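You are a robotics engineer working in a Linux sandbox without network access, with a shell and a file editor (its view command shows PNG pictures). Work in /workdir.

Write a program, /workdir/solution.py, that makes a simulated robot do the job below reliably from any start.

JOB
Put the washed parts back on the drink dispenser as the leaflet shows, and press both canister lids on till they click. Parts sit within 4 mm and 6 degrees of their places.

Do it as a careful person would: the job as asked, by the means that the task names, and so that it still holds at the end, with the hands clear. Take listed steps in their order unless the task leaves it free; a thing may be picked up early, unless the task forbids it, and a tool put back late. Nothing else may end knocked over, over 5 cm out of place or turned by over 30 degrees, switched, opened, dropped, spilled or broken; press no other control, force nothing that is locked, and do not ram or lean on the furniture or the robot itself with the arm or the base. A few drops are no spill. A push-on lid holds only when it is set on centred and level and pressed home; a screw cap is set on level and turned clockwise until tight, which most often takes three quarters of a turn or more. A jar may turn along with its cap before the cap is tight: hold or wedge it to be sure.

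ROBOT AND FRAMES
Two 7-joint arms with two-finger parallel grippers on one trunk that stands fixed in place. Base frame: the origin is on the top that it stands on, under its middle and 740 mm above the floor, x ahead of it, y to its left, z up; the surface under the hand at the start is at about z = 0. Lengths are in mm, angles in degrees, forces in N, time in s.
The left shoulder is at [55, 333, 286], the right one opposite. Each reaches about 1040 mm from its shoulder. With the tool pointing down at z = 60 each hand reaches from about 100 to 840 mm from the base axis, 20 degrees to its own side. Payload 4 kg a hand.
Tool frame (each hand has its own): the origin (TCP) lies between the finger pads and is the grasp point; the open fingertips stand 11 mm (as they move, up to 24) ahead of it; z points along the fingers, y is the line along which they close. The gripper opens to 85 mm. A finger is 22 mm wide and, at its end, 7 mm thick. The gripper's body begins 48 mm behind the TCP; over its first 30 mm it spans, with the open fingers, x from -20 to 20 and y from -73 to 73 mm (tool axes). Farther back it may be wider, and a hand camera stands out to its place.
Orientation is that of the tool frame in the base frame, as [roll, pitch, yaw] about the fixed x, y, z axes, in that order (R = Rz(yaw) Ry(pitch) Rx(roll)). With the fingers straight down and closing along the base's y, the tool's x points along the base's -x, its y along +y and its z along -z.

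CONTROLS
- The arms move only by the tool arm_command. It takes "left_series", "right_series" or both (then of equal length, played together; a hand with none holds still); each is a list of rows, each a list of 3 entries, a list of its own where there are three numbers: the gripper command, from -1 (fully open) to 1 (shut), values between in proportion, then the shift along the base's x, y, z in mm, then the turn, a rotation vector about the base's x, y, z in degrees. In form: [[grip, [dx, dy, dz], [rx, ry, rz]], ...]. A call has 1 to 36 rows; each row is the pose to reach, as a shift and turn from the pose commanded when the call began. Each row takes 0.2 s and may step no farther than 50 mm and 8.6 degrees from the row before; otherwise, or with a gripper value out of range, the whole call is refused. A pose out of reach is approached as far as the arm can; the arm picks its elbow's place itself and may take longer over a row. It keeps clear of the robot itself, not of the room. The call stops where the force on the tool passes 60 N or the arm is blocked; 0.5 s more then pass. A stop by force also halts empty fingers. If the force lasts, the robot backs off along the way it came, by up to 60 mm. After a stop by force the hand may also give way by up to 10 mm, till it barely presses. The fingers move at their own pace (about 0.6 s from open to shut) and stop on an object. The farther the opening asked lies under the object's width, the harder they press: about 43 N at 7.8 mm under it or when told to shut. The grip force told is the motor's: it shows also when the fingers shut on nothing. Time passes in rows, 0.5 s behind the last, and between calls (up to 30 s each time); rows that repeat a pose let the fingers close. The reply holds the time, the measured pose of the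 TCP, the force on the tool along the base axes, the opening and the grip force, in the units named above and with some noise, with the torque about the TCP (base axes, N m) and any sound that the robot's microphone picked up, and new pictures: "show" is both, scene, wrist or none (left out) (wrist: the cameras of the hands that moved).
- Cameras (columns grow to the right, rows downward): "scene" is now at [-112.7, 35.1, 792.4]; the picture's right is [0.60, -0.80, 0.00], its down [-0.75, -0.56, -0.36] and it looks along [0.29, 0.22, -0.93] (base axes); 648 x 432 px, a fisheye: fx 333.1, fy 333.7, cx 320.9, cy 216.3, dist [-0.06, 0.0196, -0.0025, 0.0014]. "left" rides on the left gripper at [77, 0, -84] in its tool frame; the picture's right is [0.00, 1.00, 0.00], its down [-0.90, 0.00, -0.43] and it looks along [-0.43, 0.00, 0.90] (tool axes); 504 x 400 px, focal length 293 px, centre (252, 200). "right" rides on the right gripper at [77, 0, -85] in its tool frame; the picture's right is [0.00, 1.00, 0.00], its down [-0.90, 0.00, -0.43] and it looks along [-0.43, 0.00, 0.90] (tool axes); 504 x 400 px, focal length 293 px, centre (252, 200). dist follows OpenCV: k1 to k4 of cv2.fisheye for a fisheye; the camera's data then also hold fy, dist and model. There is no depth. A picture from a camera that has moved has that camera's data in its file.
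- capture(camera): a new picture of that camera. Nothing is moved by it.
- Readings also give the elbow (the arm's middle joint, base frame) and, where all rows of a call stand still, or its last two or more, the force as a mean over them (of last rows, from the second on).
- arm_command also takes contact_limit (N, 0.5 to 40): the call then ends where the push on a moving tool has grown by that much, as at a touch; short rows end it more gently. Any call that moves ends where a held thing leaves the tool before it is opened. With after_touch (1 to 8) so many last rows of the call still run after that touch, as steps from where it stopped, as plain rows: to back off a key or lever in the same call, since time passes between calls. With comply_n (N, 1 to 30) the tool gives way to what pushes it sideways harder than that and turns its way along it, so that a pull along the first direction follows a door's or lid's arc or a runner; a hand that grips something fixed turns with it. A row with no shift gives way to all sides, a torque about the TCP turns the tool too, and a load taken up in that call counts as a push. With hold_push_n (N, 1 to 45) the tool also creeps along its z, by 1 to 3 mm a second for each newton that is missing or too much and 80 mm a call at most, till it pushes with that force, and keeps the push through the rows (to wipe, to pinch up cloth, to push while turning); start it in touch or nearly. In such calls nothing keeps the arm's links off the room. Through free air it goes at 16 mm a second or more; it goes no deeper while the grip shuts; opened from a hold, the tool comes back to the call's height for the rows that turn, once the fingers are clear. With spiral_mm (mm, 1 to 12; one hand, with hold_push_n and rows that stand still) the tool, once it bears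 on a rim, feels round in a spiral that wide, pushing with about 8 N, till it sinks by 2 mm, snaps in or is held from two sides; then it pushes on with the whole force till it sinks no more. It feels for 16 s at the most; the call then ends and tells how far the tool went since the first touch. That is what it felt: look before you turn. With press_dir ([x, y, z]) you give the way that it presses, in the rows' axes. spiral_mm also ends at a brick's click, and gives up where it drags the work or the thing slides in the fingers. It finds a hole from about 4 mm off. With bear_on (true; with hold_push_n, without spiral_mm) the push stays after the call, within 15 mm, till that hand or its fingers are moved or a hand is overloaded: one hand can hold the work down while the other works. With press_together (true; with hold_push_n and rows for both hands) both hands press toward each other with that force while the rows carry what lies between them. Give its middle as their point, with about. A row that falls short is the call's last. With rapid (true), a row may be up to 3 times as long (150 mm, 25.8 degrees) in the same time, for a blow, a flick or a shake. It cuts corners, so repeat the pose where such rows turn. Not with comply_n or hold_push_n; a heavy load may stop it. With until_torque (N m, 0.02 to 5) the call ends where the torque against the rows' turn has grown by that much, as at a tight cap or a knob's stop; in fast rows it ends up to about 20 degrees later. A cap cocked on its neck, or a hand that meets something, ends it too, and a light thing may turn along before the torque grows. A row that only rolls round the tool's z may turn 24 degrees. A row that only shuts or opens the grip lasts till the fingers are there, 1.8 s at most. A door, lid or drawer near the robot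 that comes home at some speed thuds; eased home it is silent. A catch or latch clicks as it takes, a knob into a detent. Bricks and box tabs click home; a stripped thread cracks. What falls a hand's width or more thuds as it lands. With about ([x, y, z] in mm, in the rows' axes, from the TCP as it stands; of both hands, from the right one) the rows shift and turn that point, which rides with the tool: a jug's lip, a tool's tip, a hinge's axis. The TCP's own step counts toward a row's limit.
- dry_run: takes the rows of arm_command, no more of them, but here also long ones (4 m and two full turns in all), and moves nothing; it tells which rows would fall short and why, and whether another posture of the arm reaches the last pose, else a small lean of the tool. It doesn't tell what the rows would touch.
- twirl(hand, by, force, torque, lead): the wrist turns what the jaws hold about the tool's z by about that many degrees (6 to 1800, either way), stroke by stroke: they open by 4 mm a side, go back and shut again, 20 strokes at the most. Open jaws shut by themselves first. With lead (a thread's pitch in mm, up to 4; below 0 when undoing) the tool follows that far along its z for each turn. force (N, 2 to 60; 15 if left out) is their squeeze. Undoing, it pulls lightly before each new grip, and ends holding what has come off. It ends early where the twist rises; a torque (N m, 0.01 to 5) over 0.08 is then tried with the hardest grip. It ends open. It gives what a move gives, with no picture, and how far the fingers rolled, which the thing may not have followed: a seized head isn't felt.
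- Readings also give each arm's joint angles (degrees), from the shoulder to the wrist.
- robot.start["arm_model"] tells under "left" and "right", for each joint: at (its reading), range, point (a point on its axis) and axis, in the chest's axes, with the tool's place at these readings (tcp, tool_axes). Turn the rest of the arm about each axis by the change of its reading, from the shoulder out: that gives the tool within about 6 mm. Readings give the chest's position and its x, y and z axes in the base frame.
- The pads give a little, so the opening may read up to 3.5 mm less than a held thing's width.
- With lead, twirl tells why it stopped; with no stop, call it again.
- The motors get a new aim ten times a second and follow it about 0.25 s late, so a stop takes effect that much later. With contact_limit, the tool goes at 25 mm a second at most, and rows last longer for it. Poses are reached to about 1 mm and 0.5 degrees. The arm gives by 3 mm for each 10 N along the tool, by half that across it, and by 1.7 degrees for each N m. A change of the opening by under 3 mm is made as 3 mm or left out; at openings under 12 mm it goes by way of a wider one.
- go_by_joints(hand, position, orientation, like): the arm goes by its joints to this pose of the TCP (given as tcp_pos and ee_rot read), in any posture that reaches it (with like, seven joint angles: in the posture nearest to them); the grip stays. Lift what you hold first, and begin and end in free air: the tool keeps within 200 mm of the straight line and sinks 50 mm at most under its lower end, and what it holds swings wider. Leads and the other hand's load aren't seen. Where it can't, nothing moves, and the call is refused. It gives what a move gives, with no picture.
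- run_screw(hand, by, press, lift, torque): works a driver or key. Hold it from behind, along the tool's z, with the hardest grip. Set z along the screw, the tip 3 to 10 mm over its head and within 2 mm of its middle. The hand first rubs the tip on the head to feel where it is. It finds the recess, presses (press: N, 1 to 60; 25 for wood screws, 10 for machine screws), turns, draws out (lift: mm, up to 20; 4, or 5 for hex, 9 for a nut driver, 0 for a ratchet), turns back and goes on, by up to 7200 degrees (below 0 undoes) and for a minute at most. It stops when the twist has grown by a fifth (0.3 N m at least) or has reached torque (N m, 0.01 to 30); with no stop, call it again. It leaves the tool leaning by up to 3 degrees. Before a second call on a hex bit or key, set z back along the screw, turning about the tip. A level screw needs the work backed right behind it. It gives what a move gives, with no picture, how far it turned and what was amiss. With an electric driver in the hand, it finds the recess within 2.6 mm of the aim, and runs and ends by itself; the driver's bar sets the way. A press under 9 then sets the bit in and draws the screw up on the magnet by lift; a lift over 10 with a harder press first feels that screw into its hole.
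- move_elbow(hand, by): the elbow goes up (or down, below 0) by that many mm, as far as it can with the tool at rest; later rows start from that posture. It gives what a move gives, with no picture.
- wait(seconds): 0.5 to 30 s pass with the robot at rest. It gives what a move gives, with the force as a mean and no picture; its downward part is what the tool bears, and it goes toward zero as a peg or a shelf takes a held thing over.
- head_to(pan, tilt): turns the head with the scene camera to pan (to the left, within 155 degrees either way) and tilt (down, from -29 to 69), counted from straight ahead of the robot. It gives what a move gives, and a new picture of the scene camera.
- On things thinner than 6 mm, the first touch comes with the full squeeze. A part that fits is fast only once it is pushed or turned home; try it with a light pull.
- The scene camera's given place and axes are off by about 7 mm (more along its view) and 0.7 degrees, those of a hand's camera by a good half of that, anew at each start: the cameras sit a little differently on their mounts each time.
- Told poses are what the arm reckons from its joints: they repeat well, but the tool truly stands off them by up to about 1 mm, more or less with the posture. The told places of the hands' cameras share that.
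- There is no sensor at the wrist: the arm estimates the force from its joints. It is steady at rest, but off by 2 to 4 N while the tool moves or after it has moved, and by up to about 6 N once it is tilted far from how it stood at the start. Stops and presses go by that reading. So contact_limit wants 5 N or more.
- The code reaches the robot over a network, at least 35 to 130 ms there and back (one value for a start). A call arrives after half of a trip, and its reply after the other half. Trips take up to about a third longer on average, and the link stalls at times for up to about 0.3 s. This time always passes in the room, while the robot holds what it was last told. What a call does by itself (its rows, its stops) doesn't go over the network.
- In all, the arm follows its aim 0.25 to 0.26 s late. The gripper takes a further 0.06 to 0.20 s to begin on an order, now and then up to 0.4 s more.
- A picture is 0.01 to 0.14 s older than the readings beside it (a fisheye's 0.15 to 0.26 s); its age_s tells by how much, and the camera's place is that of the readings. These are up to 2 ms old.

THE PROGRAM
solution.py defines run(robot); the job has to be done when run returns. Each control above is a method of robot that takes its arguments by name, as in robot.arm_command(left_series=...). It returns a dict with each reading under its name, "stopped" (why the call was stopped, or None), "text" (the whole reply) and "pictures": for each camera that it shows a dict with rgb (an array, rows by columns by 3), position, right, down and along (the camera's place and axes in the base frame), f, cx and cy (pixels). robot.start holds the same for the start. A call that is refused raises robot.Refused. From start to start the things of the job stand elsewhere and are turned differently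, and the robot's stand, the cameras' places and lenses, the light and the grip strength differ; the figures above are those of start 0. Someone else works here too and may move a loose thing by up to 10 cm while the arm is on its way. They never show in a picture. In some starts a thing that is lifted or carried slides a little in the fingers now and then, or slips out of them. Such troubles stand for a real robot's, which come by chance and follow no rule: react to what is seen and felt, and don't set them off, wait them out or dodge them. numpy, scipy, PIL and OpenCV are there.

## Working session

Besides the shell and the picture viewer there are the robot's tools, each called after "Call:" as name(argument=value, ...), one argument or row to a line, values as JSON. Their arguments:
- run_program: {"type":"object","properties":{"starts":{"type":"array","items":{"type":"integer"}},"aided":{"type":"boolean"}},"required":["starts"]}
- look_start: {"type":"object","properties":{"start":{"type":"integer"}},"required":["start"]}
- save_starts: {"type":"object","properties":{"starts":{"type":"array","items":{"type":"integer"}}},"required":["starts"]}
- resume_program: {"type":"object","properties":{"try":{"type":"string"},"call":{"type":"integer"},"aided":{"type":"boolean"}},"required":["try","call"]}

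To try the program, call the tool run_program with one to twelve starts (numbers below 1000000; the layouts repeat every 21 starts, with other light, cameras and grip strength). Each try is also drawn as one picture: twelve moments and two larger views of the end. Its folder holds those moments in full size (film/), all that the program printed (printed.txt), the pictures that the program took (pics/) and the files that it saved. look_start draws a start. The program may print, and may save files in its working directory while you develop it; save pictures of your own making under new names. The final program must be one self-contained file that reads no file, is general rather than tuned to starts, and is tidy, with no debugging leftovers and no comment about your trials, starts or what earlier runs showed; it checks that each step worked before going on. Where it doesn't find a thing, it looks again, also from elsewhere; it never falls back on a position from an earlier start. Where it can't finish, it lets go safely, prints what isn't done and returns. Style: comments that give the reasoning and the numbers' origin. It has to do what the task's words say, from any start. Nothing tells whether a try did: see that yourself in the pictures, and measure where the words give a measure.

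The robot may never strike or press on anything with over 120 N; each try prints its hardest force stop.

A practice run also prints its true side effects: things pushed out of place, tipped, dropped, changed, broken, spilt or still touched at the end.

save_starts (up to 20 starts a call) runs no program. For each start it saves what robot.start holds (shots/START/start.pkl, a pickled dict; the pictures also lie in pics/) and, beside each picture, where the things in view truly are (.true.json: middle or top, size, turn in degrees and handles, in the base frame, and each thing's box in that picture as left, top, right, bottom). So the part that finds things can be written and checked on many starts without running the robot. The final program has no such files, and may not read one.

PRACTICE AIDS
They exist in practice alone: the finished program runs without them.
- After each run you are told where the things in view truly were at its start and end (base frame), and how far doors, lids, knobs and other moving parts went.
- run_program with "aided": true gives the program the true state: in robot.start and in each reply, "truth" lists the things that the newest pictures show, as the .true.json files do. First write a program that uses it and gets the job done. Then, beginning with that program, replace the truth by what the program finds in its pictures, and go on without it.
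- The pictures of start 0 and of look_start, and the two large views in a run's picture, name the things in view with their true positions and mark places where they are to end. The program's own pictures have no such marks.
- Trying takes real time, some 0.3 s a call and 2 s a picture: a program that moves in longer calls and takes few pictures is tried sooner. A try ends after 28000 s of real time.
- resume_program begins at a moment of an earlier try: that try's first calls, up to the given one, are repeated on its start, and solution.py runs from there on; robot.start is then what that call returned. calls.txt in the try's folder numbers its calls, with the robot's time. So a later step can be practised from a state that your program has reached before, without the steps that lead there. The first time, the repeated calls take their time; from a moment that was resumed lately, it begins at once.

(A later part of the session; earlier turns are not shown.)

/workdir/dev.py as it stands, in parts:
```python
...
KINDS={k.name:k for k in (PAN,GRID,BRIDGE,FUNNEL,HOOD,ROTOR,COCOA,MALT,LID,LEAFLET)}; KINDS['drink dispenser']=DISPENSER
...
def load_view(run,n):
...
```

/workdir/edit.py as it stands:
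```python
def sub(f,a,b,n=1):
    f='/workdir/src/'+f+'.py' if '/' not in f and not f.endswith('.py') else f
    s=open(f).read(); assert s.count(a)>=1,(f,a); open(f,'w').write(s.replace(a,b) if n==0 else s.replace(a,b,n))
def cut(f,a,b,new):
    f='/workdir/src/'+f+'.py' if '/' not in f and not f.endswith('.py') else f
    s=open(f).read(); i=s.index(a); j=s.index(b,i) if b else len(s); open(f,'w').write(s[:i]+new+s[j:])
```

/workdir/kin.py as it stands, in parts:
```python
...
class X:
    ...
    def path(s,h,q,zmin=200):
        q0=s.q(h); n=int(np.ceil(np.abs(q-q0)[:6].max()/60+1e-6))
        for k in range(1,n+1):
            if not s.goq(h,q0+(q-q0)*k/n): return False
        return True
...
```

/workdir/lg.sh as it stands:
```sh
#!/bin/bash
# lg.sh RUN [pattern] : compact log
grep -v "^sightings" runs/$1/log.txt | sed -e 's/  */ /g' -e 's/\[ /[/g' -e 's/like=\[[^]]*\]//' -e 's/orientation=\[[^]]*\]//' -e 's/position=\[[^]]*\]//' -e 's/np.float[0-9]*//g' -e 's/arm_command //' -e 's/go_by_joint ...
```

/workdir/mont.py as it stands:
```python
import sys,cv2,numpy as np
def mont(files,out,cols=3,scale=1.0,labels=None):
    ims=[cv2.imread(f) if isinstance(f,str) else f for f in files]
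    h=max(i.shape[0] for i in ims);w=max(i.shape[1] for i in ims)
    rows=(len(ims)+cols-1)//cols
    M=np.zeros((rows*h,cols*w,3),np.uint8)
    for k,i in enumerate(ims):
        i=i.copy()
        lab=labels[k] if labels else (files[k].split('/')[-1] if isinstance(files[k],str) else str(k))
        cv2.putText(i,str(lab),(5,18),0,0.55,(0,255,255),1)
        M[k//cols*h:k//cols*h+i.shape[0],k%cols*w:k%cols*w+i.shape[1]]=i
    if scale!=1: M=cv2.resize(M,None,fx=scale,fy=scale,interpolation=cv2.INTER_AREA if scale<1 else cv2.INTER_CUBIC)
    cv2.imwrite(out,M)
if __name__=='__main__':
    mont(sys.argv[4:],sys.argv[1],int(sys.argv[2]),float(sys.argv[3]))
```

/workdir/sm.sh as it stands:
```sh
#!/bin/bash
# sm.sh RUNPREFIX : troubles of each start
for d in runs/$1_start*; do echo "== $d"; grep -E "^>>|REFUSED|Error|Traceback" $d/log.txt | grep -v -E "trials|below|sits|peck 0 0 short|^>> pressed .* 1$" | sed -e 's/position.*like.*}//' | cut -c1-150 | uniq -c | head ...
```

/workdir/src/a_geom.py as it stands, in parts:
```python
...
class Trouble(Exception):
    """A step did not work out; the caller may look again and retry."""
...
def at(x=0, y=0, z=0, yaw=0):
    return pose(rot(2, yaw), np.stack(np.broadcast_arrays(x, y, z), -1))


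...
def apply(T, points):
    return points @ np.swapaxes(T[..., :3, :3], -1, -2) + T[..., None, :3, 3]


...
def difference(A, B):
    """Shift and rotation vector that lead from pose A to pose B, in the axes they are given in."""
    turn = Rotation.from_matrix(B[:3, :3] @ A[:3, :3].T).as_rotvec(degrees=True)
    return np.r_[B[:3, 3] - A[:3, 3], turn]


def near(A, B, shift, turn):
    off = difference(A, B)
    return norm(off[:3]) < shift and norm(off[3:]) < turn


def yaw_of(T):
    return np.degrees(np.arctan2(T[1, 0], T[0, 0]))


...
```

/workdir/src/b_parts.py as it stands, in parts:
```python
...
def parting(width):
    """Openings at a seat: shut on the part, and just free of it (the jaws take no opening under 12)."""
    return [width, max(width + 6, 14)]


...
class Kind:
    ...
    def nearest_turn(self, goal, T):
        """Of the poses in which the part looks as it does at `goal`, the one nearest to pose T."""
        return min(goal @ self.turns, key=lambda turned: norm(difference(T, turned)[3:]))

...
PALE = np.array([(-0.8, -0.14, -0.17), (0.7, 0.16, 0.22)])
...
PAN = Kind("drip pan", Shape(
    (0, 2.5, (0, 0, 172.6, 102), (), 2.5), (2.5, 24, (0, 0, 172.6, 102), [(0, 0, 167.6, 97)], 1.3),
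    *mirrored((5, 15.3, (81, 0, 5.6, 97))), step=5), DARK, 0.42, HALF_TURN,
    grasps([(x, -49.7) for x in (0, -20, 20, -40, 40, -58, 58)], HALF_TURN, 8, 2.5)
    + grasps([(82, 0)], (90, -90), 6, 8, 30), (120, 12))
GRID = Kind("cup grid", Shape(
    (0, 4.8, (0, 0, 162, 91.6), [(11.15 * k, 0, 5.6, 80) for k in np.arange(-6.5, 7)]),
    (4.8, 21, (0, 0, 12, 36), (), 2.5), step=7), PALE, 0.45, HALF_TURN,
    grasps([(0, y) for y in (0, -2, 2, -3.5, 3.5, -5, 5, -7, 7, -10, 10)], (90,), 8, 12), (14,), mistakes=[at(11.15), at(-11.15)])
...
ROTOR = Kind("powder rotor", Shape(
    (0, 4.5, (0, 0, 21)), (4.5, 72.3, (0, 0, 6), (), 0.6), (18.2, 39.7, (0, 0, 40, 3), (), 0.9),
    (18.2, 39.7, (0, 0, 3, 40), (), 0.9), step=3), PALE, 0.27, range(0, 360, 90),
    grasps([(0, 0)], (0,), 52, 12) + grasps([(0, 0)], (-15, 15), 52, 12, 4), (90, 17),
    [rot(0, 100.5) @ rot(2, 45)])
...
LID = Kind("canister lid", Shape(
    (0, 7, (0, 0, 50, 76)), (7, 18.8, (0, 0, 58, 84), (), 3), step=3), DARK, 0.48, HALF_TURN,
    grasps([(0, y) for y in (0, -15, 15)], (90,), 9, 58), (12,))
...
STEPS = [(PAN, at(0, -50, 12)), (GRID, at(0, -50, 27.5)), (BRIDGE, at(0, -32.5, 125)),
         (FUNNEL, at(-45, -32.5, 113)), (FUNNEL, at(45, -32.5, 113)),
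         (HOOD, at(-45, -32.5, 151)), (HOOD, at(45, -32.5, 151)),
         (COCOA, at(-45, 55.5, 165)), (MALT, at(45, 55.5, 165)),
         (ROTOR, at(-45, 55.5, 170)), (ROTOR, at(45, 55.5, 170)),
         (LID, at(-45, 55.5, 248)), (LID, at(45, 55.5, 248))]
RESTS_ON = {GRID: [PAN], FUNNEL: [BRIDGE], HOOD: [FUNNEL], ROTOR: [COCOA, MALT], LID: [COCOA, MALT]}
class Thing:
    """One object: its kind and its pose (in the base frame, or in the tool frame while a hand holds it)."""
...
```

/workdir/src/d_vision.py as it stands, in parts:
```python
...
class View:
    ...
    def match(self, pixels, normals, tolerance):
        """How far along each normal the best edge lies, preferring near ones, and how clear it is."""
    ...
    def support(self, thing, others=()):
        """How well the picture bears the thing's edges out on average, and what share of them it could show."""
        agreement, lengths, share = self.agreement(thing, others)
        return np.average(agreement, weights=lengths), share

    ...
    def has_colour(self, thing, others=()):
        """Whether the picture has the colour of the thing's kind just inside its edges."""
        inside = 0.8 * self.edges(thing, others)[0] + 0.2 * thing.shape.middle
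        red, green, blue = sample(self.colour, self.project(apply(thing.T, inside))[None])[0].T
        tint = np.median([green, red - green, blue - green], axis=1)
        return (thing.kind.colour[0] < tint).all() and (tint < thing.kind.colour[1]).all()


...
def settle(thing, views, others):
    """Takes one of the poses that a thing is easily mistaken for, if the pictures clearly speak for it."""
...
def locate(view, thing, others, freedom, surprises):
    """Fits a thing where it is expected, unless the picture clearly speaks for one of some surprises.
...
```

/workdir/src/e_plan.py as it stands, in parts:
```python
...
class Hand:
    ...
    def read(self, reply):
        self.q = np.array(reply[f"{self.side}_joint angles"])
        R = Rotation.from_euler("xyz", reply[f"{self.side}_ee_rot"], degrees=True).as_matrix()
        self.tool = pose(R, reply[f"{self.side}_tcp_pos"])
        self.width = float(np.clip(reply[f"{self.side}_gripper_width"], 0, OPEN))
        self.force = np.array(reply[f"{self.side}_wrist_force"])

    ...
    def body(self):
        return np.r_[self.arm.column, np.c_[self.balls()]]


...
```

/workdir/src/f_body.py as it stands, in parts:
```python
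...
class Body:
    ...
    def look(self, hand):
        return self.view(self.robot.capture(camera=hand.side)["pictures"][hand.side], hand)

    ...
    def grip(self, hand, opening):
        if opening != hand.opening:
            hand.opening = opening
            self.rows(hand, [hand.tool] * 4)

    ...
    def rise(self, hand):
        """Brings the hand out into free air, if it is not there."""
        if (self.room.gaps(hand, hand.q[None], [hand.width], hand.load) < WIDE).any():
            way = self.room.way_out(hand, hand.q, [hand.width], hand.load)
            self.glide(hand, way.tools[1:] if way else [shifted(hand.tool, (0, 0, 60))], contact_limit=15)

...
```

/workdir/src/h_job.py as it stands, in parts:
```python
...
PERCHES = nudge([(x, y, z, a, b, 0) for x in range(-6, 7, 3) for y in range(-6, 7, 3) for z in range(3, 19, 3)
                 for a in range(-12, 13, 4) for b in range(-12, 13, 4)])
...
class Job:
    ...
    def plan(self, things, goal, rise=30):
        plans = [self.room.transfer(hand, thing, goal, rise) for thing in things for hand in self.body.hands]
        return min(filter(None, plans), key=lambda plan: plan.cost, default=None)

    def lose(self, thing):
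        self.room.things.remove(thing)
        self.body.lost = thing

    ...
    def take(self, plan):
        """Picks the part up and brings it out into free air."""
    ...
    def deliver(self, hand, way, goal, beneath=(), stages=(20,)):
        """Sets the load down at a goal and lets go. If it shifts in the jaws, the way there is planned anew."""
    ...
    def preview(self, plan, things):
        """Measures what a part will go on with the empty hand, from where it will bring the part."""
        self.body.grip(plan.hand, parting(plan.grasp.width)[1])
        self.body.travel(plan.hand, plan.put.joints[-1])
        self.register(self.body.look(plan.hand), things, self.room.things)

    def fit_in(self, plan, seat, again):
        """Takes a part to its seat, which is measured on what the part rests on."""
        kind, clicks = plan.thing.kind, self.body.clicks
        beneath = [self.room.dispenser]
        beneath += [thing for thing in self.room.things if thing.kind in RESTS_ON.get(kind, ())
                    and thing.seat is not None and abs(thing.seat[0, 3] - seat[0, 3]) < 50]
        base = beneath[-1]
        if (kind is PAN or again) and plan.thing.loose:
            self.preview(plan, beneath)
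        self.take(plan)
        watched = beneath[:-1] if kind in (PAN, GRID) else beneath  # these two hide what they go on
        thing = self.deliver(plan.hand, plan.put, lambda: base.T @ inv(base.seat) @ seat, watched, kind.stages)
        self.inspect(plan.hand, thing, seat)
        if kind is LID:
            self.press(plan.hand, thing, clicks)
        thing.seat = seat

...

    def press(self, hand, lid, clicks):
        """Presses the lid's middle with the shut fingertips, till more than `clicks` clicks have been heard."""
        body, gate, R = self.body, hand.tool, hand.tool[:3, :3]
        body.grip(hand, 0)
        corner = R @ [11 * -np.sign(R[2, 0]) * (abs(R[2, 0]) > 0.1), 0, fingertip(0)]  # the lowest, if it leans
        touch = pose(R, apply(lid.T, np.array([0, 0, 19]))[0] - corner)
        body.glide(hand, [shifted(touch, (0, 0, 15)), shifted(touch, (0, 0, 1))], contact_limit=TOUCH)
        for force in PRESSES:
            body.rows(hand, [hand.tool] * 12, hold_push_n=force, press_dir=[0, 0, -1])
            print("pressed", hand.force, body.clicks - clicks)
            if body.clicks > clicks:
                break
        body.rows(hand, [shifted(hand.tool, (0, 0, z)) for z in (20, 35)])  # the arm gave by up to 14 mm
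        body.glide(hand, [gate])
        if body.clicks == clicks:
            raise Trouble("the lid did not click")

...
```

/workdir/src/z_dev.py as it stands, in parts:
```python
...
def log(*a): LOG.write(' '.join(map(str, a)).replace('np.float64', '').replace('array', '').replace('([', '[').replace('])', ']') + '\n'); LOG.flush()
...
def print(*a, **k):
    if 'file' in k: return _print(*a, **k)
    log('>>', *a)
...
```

```bash
cd /workdir; ./sm.sh 025 22; ./lg.sh 025_start35 "measure|sits|peck|PLAN|preview|>>|view|fallen" | sed -n '/PLAN.*pan/,$p' | cut -c1-180 | head -40
```

```text
== runs/025_start22
      1   REFUSED go_by_joints {'hand': 'right', ' it found no way there; nothing moved
      1 >> All parts are in place.
== runs/025_start27
      2 >> the mixing funnel is not where it was
      1 >> All parts are in place.
== runs/025_start33
      1 >> All parts are in place.
== runs/025_start35
      1 >> the drip pan slipped out
      1 >> the drip pan is not to be seen
      1 >> Not done: drip pan, cup grid, bowl bridge, mixing funnel, mixing funnel, steam hood, steam hood, cocoa canister, malt canister, powder rotor, powde
== runs/025_start36
      2 >> the powder rotor slipped out
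      1 >> All parts are in place.
== runs/025_start38
      3 >> the steam hood is not where it was
      1 >> the canister lid is not where it was
      1 >> All parts are in place.
== runs/025_start39
      1 >> the fingers did not close on the cup grid
      1 >> the cup grid slipped out
      1 >> the canister lid slipped out
      1 >> All parts are in place.
== runs/025_start43
      1   REFUSED go_by_joints {'hand': 'right', ' it found no way there; nothing moved
      1 >> All parts are in place.
PLAN 0.9s ('right', 'drip pan', 37, [2.8, -49.7, 34.1], [-0.21, 0.0, -0.98], [54. , 33.5, 0. , 129.2, 14.1, 28.1, -159.5], [75.3, 58.8, 0. , 60.7, -4. , 48.9, 16.9])
 view 10 right [215.1 406.3 327.7]
preview ('dispenser', [-0.4, -0.2, -0. , -0.1])
 view 11 right [250.4 -187.9 256.5]
 view 12 right [250.6 -187.9 159.6]
>> below ((0.5027566398808898), (0.837708830548926)) [-0.1 0.1 -0. -0. 0. 0.1]
 view 13 right [250.5 -187.9 136.1]
>> below ((0.5185116870893955), (0.60431654676259)) [0.1 -0.1 -0. 0. 0. 0.1]
 view 14 right [214.3 406.2 328.1]
measure 1.2s in hand [3.4 -50. 41.7] [-0. -0. 168.] err ([0.2, -0.1, -0.3, -0. ], 1)
 view 15 right [215.2 403.7 275.3]
measure 1.2s in hand [3.4 -50. 41.6] [-0. -0. 168.] err ([0.1, -0. , 0.4, -0. ], 1)
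 view 16 right [213.9 404.9 275.2]
measure 1.2s in hand [3.4 -50. 41.6] [-0. -0. 168.] err ([0.6, -0. , 0.2, 0. ], 1)
 #44 195s right 8 rows to 1.00 [0.2 -0.1 -107.9] [0.1 0.3 -0.1] cl=8 -> [220.1 346. 124.5] q [75. 54. -1. 56. -3. 59. 16.] w 0.0 F [-1.8 -1.2 -0.8] stopped in row 4 (right hand): t
>> the drip pan slipped out
 view 17 right [65.5 126.1 402.4]
 view 18 left [490.5 499.3 469.3]
fallen 12.1s 0.0 None
 view 19 right [65.2 126.6 478. ]
fallen 12.7s 0.0 ([262.7, 351.6, -0. ], [-0.0, 0.0, 1.0], ([-6.3, 1.6, -12. , -0.9], 0))
 view 20 left [400.3 643.5 468.8]
fallen 13.2s 0.0 ([262.7, 351.6, -0. ], [-0.0, 0.0, 1.0], ([-6.3, 1.6, -12. , -0.9], 0))
 view 21 right [369.3 5.2 403. ]
fallen 9.0s 0.0 None
 view 22 right [501.6 73.9 402.2]
 view 23 left [338.8 519. 394.8]
 view 24 left [424.5 117.4 393.8]
 view 25 right [268.1 89.2 403.2]
 view 26 left [309.4 670.6 394.4]
 view 27 left [374.6 666.6 394.1]
 view 28 right [272.6 -82.2 402.8]
 view 29 left [309.7 670.3 469.2]
 view 30 right [26.9 85. 401.7]
 view 31 left [374.2 666.4 469.4]
 view 32 right [370. 5.1 403.1]
 view 33 left [311.9 722. 468.9]
 view 34 left [652.2 334.7 468.9]
 view 35 left [302.7 -61.1 469.3]
 view 36 right [64.3 126.4 402.4]
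```

```bash
cd /workdir; cat > /tmp/t42.py <<'EOF'
import sys; sys.path.insert(0,'/workdir')
import dev
from dev import *
from multiprocessing import Pool
# support of the seat hypothesis where a part is there / is not there
def one(run):
    L=open(f'runs/{run}/log.txt').read().split('\n'); out=[]; n=None
    for l in L:
        m=re.match(r'\s*view (\d+)',l)
        if m: n=int(m[1])
        if l.startswith('preview') or '   sits' in l:
            v=load_view(run,n); D=v.things[0]; last=v.things[-1] if 'sits' in l else None
            done=[t for t in v.things if t.seat is not None and t is not D]; k=len(done)
            cases=[(k,1),(k+1,0)] if last else [(k,0)]
            for i,there in cases:
                if i>12: continue
                kind,seat=STEPS[i]; others=[t for t in v.things if not(there and t is last)]
                t=Thing(kind,D.T@seat if not there else at(*last.T[:2,3],seat[2,3],yaw_of(D.T if len(kind.turns)>4 else kind.nearest_turn(last.T,D.T))))
                if v.support(t,others)[1]<0.4: continue
                locate(v,t,others,[2,2,0,0,0,2],[(t.T@PERCHES,[2]*6,0.1)])
                s,sh=v.support(t,others); out.append((kind.name,there,s,sh,v.has_colour(t,others)))
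    return out
with Pool(2) as p: R=sum(p.map(one,[os.path.basename(d) for a in sys.argv[1:] for d in sorted(glob.glob(f'runs/{a}*'))]),[])
np.set_printoptions(precision=2)
for k in dict.fromkeys(r[0] for r in R):
    for there in (1,0):
        E=np.array([r[2:] for r in R if r[0]==k and r[1]==there],float)
        if len(E): print(k,KINDS[k].least,there,len(E),np.percentile(E[:,0],[0,10,50,90,100]),'share',np.percentile(E[:,1],[0,50]),'colour',E[:,2].mean().round(2))
EOF
time python3 /tmp/t42.py 024 025
```

```text
drip pan 0.42 1 14 [0.41 0.46 0.6  0.67 0.73] share [0.64 0.81] colour 1.0
drip pan 0.42 0 28 [0.18 0.2  0.27 0.36 0.39] share [0.59 0.79] colour 1.0
cup grid 0.45 1 13 [0.68 0.7  0.75 0.78 0.8 ] share [0.92 1.  ] colour 0.15
cup grid 0.45 0 15 [0.03 0.06 0.1  0.12 0.15] share [0.7  0.93] colour 0.07
bowl bridge 0.34 1 15 [0.51 0.53 0.58 0.62 0.68] share [0.62 0.65] colour 0.6
bowl bridge 0.34 0 17 [0.05 0.07 0.15 0.19 0.22] share [0.61 0.85] colour 0.0
mixing funnel 0.3 1 28 [0.5  0.54 0.6  0.64 0.68] share [0.8 1. ] colour 0.89
mixing funnel 0.3 0 31 [-0.01  0.01  0.05  0.14  0.16] share [0.51 0.89] colour 0.77
steam hood 0.4 1 28 [0.43 0.49 0.55 0.61 0.65] share [0.87 0.94] colour 1.0
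steam hood 0.4 0 29 [0.14 0.19 0.33 0.42 0.48] share [0.47 0.98] colour 0.0
cocoa canister 0.35 1 25 [0.53 0.57 0.64 0.67 0.69] share [0.81 0.95] colour 1.0
cocoa canister 0.35 0 3 [0.2  0.22 0.26 0.27 0.27] share [0.92 0.92] colour 0.33
malt canister 0.35 1 13 [0.62 0.64 0.68 0.75 0.75] share [0.94 0.95] colour 1.0
malt canister 0.35 0 22 [0.14 0.15 0.23 0.28 0.28] share [0.42 0.49] colour 0.0
powder rotor 0.27 1 26 [0.28 0.36 0.45 0.52 0.53] share [0.42 0.61] colour 0.08
powder rotor 0.27 0 8 [-0.02 -0.01  0.01  0.06  0.16] share [0.39 0.63] colour 0.0
canister lid 0.48 1 27 [0.53 0.62 0.73 0.8  0.84] share [0.88 1.  ] colour 1.0
canister lid 0.48 0 32 [0.36 0.4  0.52 0.6  0.63] share [0.47 0.76] colour 0.0
real	1m36.570s
user	2m47.722s
sys	0m15.481s
```

```bash
cd /workdir; cat > /tmp/e4.py <<'EOF'
import sys; sys.path.insert(0,'/workdir')
from edit import *
sub('d_vision','''        inside = 0.8 * self.edges''','''        if thing.kind.colour is PALE and thing.T[2, 3] > 10:  # on the dispenser it takes on the tints round it
            return True
        inside = 0.8 * self.edges''')
cut('h_job','''        kind, clicks = plan.thing.kind''','''    def press(''','''        body, hand, kind = self.body, plan.hand, plan.thing.kind
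        beneath = [self.room.dispenser]
        beneath += [thing for thing in self.room.things if thing.kind in RESTS_ON.get(kind, ())
                    and thing.seat is not None and abs(thing.seat[0, 3] - seat[0, 3]) < 50]
        watched = beneath[:-1] if kind in (PAN, GRID) else beneath  # these two hide what they go on

        def goal():
            return beneath[-1].T @ inv(beneath[-1].seat) @ seat

        if (kind is PAN or again) and plan.thing.loose:
            self.preview(plan, beneath)
        self.take(plan)
        clicks = body.clicks
        try:
            thing = self.deliver(hand, plan.put, goal, watched, kind.stages)
        except Trouble:
            if not body.lost or norm((body.lost.T - goal())[:2, 3]) > 15:
                raise
            print(f"the {kind.name} slipped out over its seat")
            body.rise(hand)
            body.grip(hand, parting(plan.grasp.width)[1])
            thing, body.lost = Thing(kind, goal()), None
            self.room.things.append(thing)
        self.inspect(hand, thing, seat)
        if kind is LID:
            self.press(hand, thing, clicks)
        thing.seat = seat

    def seated(self, thing, seat):
        """Whether a part has sunk into a seat; the lowest rim that it can be caught on is 6 high."""
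        hull, place = thing.shape.hull, self.room.dispenser.T @ seat
        raised = (apply(thing.T, hull) - hull)[:, 2].max() - seat[2, 3]
        print("   sits", difference(seat, inv(self.room.dispenser.T) @ thing.T), raised)
        if raised > 4 or not near(thing.kind.nearest_turn(place, thing.T), thing.T, 6, 5 + 7.5 * thing.kind.round):
            return False
        thing.T = at(*thing.T[:2, 3], seat[2, 3], yaw_of(thing.T))
        return True

    def inspect(self, hand, thing, seat):
        """Looks whether a part that was let go is there, and has sunk into its seat."""
        view, D, kind, things = self.body.look(hand), self.room.dispenser, thing.kind, self.room.things
        yaw = yaw_of(thing.T if kind is ROTOR else D.T if kind.round else kind.nearest_turn(thing.T, D.T))
        thing.T = at(*thing.T[:2, 3], seat[2, 3], yaw)
        locate(view, thing, things, [2, 2, 0, 0, 0, 2], [(thing.T @ PERCHES, [2] * 6, 0.1)])
        settle(thing, [view], things)
        support, share = view.support(thing, things)
        if share > 0.3 and not (support > 0.85 * kind.least and view.has_colour(thing, things)):
            self.lose(thing)
            raise Trouble(f"the {kind.name} is not in its place")
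        if not self.seated(thing, seat):
            raise Trouble(f"the {kind.name} does not sit in its place")

''')
EOF
grep -n "kind.turns\|ANY_TURN" src/*.py | cut -c1-170; ./lg.sh 025_start39 "measure|sits|peck|PLAN|>>|view|fallen|refresh|rows to 1.00 \[0. 0. 0" | sed -n '/PLAN.*grid/,/PLAN.*bridge/p' | cut -c1-200 | head -40;  ./lg.sh 025_start38 "PLAN|>>|view|fallen|refresh" | sed -n '/PLAN.*hood/,/PLAN.*cocoa/p' | cut -c1-150 | head -30
```

```text
src/b_parts.py:4:HALF_TURN, ANY_TURN = (0, 180), range(0, 360, 15)  # the turns that leave a part looking the same
src/b_parts.py:68:        self.yaws = [0] if turns is ANY_TURN else np.arange(0, 360 / len(turns), max(step, 3))
src/b_parts.py:117:    (27, 46, (0, 0, 27), [(0, 0, 24)]), step=3), PALE, 0.3, ANY_TURN,
src/b_parts.py:121:    step=3), BLUE, 0.4, ANY_TURN,
src/e_plan.py:212:        grid = itertools.product(range(-500, 551, 50), range(-250, 251, 50), np.arange(0, 360 / len(kind.turns), 45))
src/e_plan.py:221:        q, cost = self.postures(hand, goal @ hand.load.kind.turns @ inv(hand.load.T), parting(hand.grasped))
src/e_plan.py:229:        ends = [T @ kind.turns @ holds[:, None] for T in (goal, thing.T)]
src/e_plan.py:230:        q = np.zeros((2, len(holds), len(kind.turns), len(SWIVELS), 7))
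src/h_job.py:226:        yaw = yaw_of(D.T if len(kind.turns) > 4 else kind.nearest_turn(thing.T, D.T))
PLAN 1.3s ('right', 'cup grid', 20, [0. , -10. , 32.5], [0.0, 0.0, -1.0], [47.9, 47.3, 0. , 89.4, 0. , 43.2, 40.1], [72.1, 61.4, 0. , 50.6, 0. , 68. , 107.5])
 view 16 right [414.9 141.1 244.9]
refresh 0.6s True cup grid [412.2 48.4 0. ] [0.78, 1.0] ([1.2, -0.6, 0. , -0.1], 0)
 view 17 right [416.7 139.8 148.4]
>> below ((0.4070391364527727), (0.7531847133757962)) [-2. -1.5 -0. 0. -0. 0.4]
 view 18 right [414.5 137.8 124.9]
>> below ((0.3868545215875677), (0.6645367412140575)) [-0.1 -0.1 -0. 0. -0. -0.1]
 #46 204s right 4 rows to 1.00 [0. 0. 0.] [0. 0. 0.] -> [410.5 56.6 32.6] q [48. 47. 1. 90. -1. 43. 42.] w 0.0 F [1.2 -1.8 -0.3] 
>> the fingers did not close on the cup grid
 view 19 right [180.8 76.3 407.1]
 view 20 right [269.2 -75.7 407.1]
fallen 22.8s 0.24 ([358.1, 49.2, 5.2], [0.04, -0.01, 1.0], ([-0.9, 0.2, 5.2, 0.4], 0))
PLAN 0.9s ('right', 'cup grid', 20, [0. , -10. , 32.5], [0.0, 0.0, -1.0], [51.1, 44.3, 0. , 95.5, -2.8, 41.3, 39.5], [72.1, 61.4, 0. , 50.6, 0. , 68. , 107.5])
 view 21 right [366.5 139.2 244. ]
>> below ((0.5307034048082117), (1.0)) [1.8 0.7 2.9 0.6 2.9 -0.4]
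 view 22 right [375.2 139.4 157.3]
>> below ((0.45986710211146), (0.7591125198098256)) [-0.5 -0.7 -2.4 -2.4 -0.8 -0.2]
 view 23 right [373.2 143.6 127.9]
>> below ((0.4169894006686947), (0.6565495207667732)) [0.2 0.1 -0.4 -0.5 -1. -0.1]
 #61 261s right 4 rows to 1.00 [0. 0. 0.] [0. 0. 0.] -> [362.2 60. 38.4] q [50. 46. -0. 92. -3. 46. 39.] w 12.3 F [0.7 -0.4 0.4] 
 #62 264s right 10 rows to 1.00 [-0.3 0.4 112.9] [-0.5 -0.9 -0.1] -> [362.1 60.4 151.2] q [51. 36. -0. 86. -1. 61. 37.] w 0.0 F [1.6 -0.3 0.1] stopped in row 10 (right hand): the held thing left the t
>> the cup grid slipped out
 view 24 right [239.2 191.7 407.2]
 view 25 right [268.6 -75.9 407.2]
fallen 25.9s 0.29 ([356.6, 53.9, 0. ], [-0.0, -0.0, 1.0], ([0.6, 0.9, 0. , -0.3], 0))
PLAN 1.7s ('right', 'cup grid', 20, [0. , -10. , 32.5], [0.0, 0.0, -1.0], [52.9, 44.5, 0. , 96.5, 0. , 39.1, 38.9], [72.1, 61.4, 0. , 50.6, 0. , 68. , 107.5])
 view 26 right [171.3 300.6 309.1]
preview ('dispenser', [0.6, 0.3, -0. , -0.5]) ('pan', [0.8, 1.3, -0. , -0.6])
 view 27 right [355.2 144.9 232. ]
refresh 0.8s True cup grid [357.4 52.2 0. ] [0.76, 1.0] ([1.4, -0.8, 0. , -0.2], 0)
 view 28 right [355.2 143.4 148.8]
>> below ((0.670496415869659), (0.759170653907496)) [-0.6 0. -0. 0. -0. 0. ]
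 view 29 right [354.8 143.6 124.9]
>> below ((0.6481500978438167), (0.6389776357827476)) [-0. -0.2 -0. 0. -0. -0.1]
 #81 331s right 4 rows to 1.00 [0. 0. 0.] [0. 0. 0.] -> [356.3 62.3 33.3] q [52. 44. -0. 96. 0. 39. 39.] w 12.1 F [1.2 -0.8 -0.1] 
 view 30 right [171.2 301.5 308.5]
measure 1.6s in hand [0.3 -10.3 34.3] [-90. 0. -179.9] err ([0.5, -0.4, 6. , 0.3], 4) ('dispenser', [0.4, 0.2, -0. , -0.5])
 view 31 right [179.2 302.1 168.3]
measure 1.2s in hand [0.4 -10.3 34.8] [-90. 0. -179.9] err ([0.6, 0.1, 5.3, -0.2], 4) ('dispenser', [0.4, 0.2, -0. , -0.4])
 view 32 right [179.1 303.8 155.1]
PLAN 0.9s ('left', 'steam hood', 28, [-2. , 0. , 31.3], [0.21, 0.0, -0.98], [-85.3, 33.6, 0. , 130.3, 4.6, 28. , 6.1], [-18.9, 4.3, 0. , 130.2, 1.1, 5
 view 54 left [99.3 673. 216.2]
refresh 0.3s True steam hood [75.2 581.5 -0. ] [0.63, 1.0] ([0.2, 1.5, -0. , 6. ], 0)
 view 55 left [105.1 670.6 119.2]
>> below ((0.5707327166513754), (1.0)) [-0.5 -0.3 -0. 0. -0. -0. ]
 view 56 left [102.3 669.8 95.9]
>> below ((0.5274097214534181), (1.0)) [-0. -0.5 -0. 0. -0. -0. ]
>> the steam hood is not where it was
PLAN 1.0s ('left', 'steam hood', 28, [-2. , 0. , 31.3], [0.21, 0.0, -0.98], [-25.1, 47.1, 0. , 92.1, 2.6, 52.6, 8.3], [-18.9, 4.3, 0. , 130.2, 1.1, 57
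 view 57 left [329.2 413.2 284.2]
preview ('dispenser', [0. , -0.3, 0. , -0.6]) ('funnel', [0.9, 0.2, 0. , -1.6])
 view 58 left [553.5 548. 215.6]
refresh 0.1s True steam hood [471. 527.7 -0. ] [0.62, 1.0] ([1. , 0.7, -0. , -7. ], 0)
>> the steam hood is not where it was
PLAN 1.3s ('left', 'steam hood', 28, [-2. , 0. , 31.3], [0.21, 0.0, -0.98], [-24.5, 47.8, 0. , 90.4, 2.4, 53.7, 7.8], [-18.9, 4.3, 0. , 130.3, 1.1, 57
 view 59 left [329. 412.9 283.9]
preview ('dispenser', [0.1, -0.3, 0. , -0.7]) ('funnel', [1.1, 0.2, -0. , -1.7])
 view 60 left [562.3 546.5 216.3]
refresh 0.1s True steam hood [470.9 527.7 -0. ] [0.6, 1.0] ([0.9, 0.7, -0. , -7. ], 0)
 view 61 left [562.2 546.9 119.4]
>> below ((0.6054328083187969), (1.0)) [-0.7 0. -0. 0. -0. -0. ]
 view 62 left [561.2 546.8 96. ]
>> below ((0.5346412847492529), (1.0)) [0. -0.1 -0. 0. -0. -0. ]
 view 63 left [328.8 413.1 283.8]
 view 64 left [330.7 413.6 261.1]
 view 65 left [330.9 412.8 260.2]
 view 66 left [330. 414. 247.5]
>> steam hood peck 0 0 short [0.1 0.3 -0.4 -0.1 -0.2 0.2]
 view 67 left [329.3 413.5 285.2]
>> sits [0. 1.4 -0. -0. 0. -0. ] 0.51 -2.8177101114579273e-06
```

```bash
cd /workdir && ls && wc -l src/* && cat build.sh && cat /tmp/e4.py
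```

```text
__pycache__
build.sh
cal.pkl
dev.py
dims.json
edit.py
explib.py
kin.py
layouts.pkl
lg.sh
meas.py
mont.py
pics
pk.py
runs
shots
sm.sh
solution.py
src
start0
v
vis.py
  195 src/a_geom.py
  176 src/b_parts.py
   77 src/c_arm.py
  247 src/d_vision.py
  251 src/e_plan.py
  144 src/f_body.py
  283 src/g_find.py
  313 src/h_job.py
   75 src/z_dev.py
 1761 total
#!/bin/sh
cd /workdir
if [ "$1" = final ]; then cat src/[a-y]_*.py > solution.py; else cat src/[a-z]_*.py > solution.py; fi
python3 -m py_compile solution.py
import sys; sys.path.insert(0,'/workdir')
from edit import *
sub('d_vision','''        inside = 0.8 * self.edges''','''        if thing.kind.colour is PALE and thing.T[2, 3] > 10:  # on the dispenser it takes on the tints round it
            return True
        inside = 0.8 * self.edges''')
cut('h_job','''        kind, clicks = plan.thing.kind''','''    def press(''','''        body, hand, kind = self.body, plan.hand, plan.thing.kind
        beneath = [self.room.dispenser]
        beneath += [thing for thing in self.room.things if thing.kind in RESTS_ON.get(kind, ())
                    and thing.seat is not None and abs(thing.seat[0, 3] - seat[0, 3]) < 50]
        watched = beneath[:-1] if kind in (PAN, GRID) else beneath  # these two hide what they go on

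        def goal():
            return beneath[-1].T @ inv(beneath[-1].seat) @ seat

        if (kind is PAN or again) and plan.thing.loose:
            self.preview(plan, beneath)
        self.take(plan)
        clicks = body.clicks
        try:
            thing = self.deliver(hand, plan.put, goal, watched, kind.stages)
        except Trouble:
            if not body.lost or norm((body.lost.T - goal())[:2, 3]) > 15:
                raise
            print(f"the {kind.name} slipped out over its seat")
            body.rise(hand)
            body.grip(hand, parting(plan.grasp.width)[1])
            thing, body.lost = Thing(kind, goal()), None
            self.room.things.append(thing)
        self.inspect(hand, thing, seat)
        if kind is LID:
            self.press(hand, thing, clicks)
        thing.seat = seat

    def seated(self, thing, seat):
        """Whether a part has sunk into a seat; the lowest rim that it can be caught on is 6 high."""
        hull, place = thing.shape.hull, self.room.dispenser.T @ seat
        raised = (apply(thing.T, hull) - hull)[:, 2].max() - seat[2, 3]
        print("   sits", difference(seat, inv(self.room.dispenser.T) @ thing.T), raised)
        if raised > 4 or not near(thing.kind.nearest_turn(place, thing.T), thing.T, 6, 5 + 7.5 * thing.kind.round):
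            return False
        thing.T = at(*thing.T[:2, 3], seat[2, 3], yaw_of(thing.T))
        return True

    def inspect(self, hand, thing, seat):
        """Looks whether a part that was let go is there, and has sunk into its seat."""
        view, D, kind, things = self.body.look(hand), self.room.dispenser, thing.kind, self.room.things
        yaw = yaw_of(thing.T if kind is ROTOR else D.T if kind.round else kind.nearest_turn(thing.T, D.T))
        thing.T = at(*thing.T[:2, 3], seat[2, 3], yaw)
        locate(view, thing, things, [2, 2, 0, 0, 0, 2], [(thing.T @ PERCHES, [2] * 6, 0.1)])
        settle(thing, [view], things)
        support, share = view.support(thing, things)
        if share > 0.3 and not (support > 0.85 * kind.least and view.has_colour(thing, things)):
            self.lose(thing)
            raise Trouble(f"the {kind.name} is not in its place")
        if not self.seated(thing, seat):
            raise Trouble(f"the {kind.name} does not sit in its place")

''')
```

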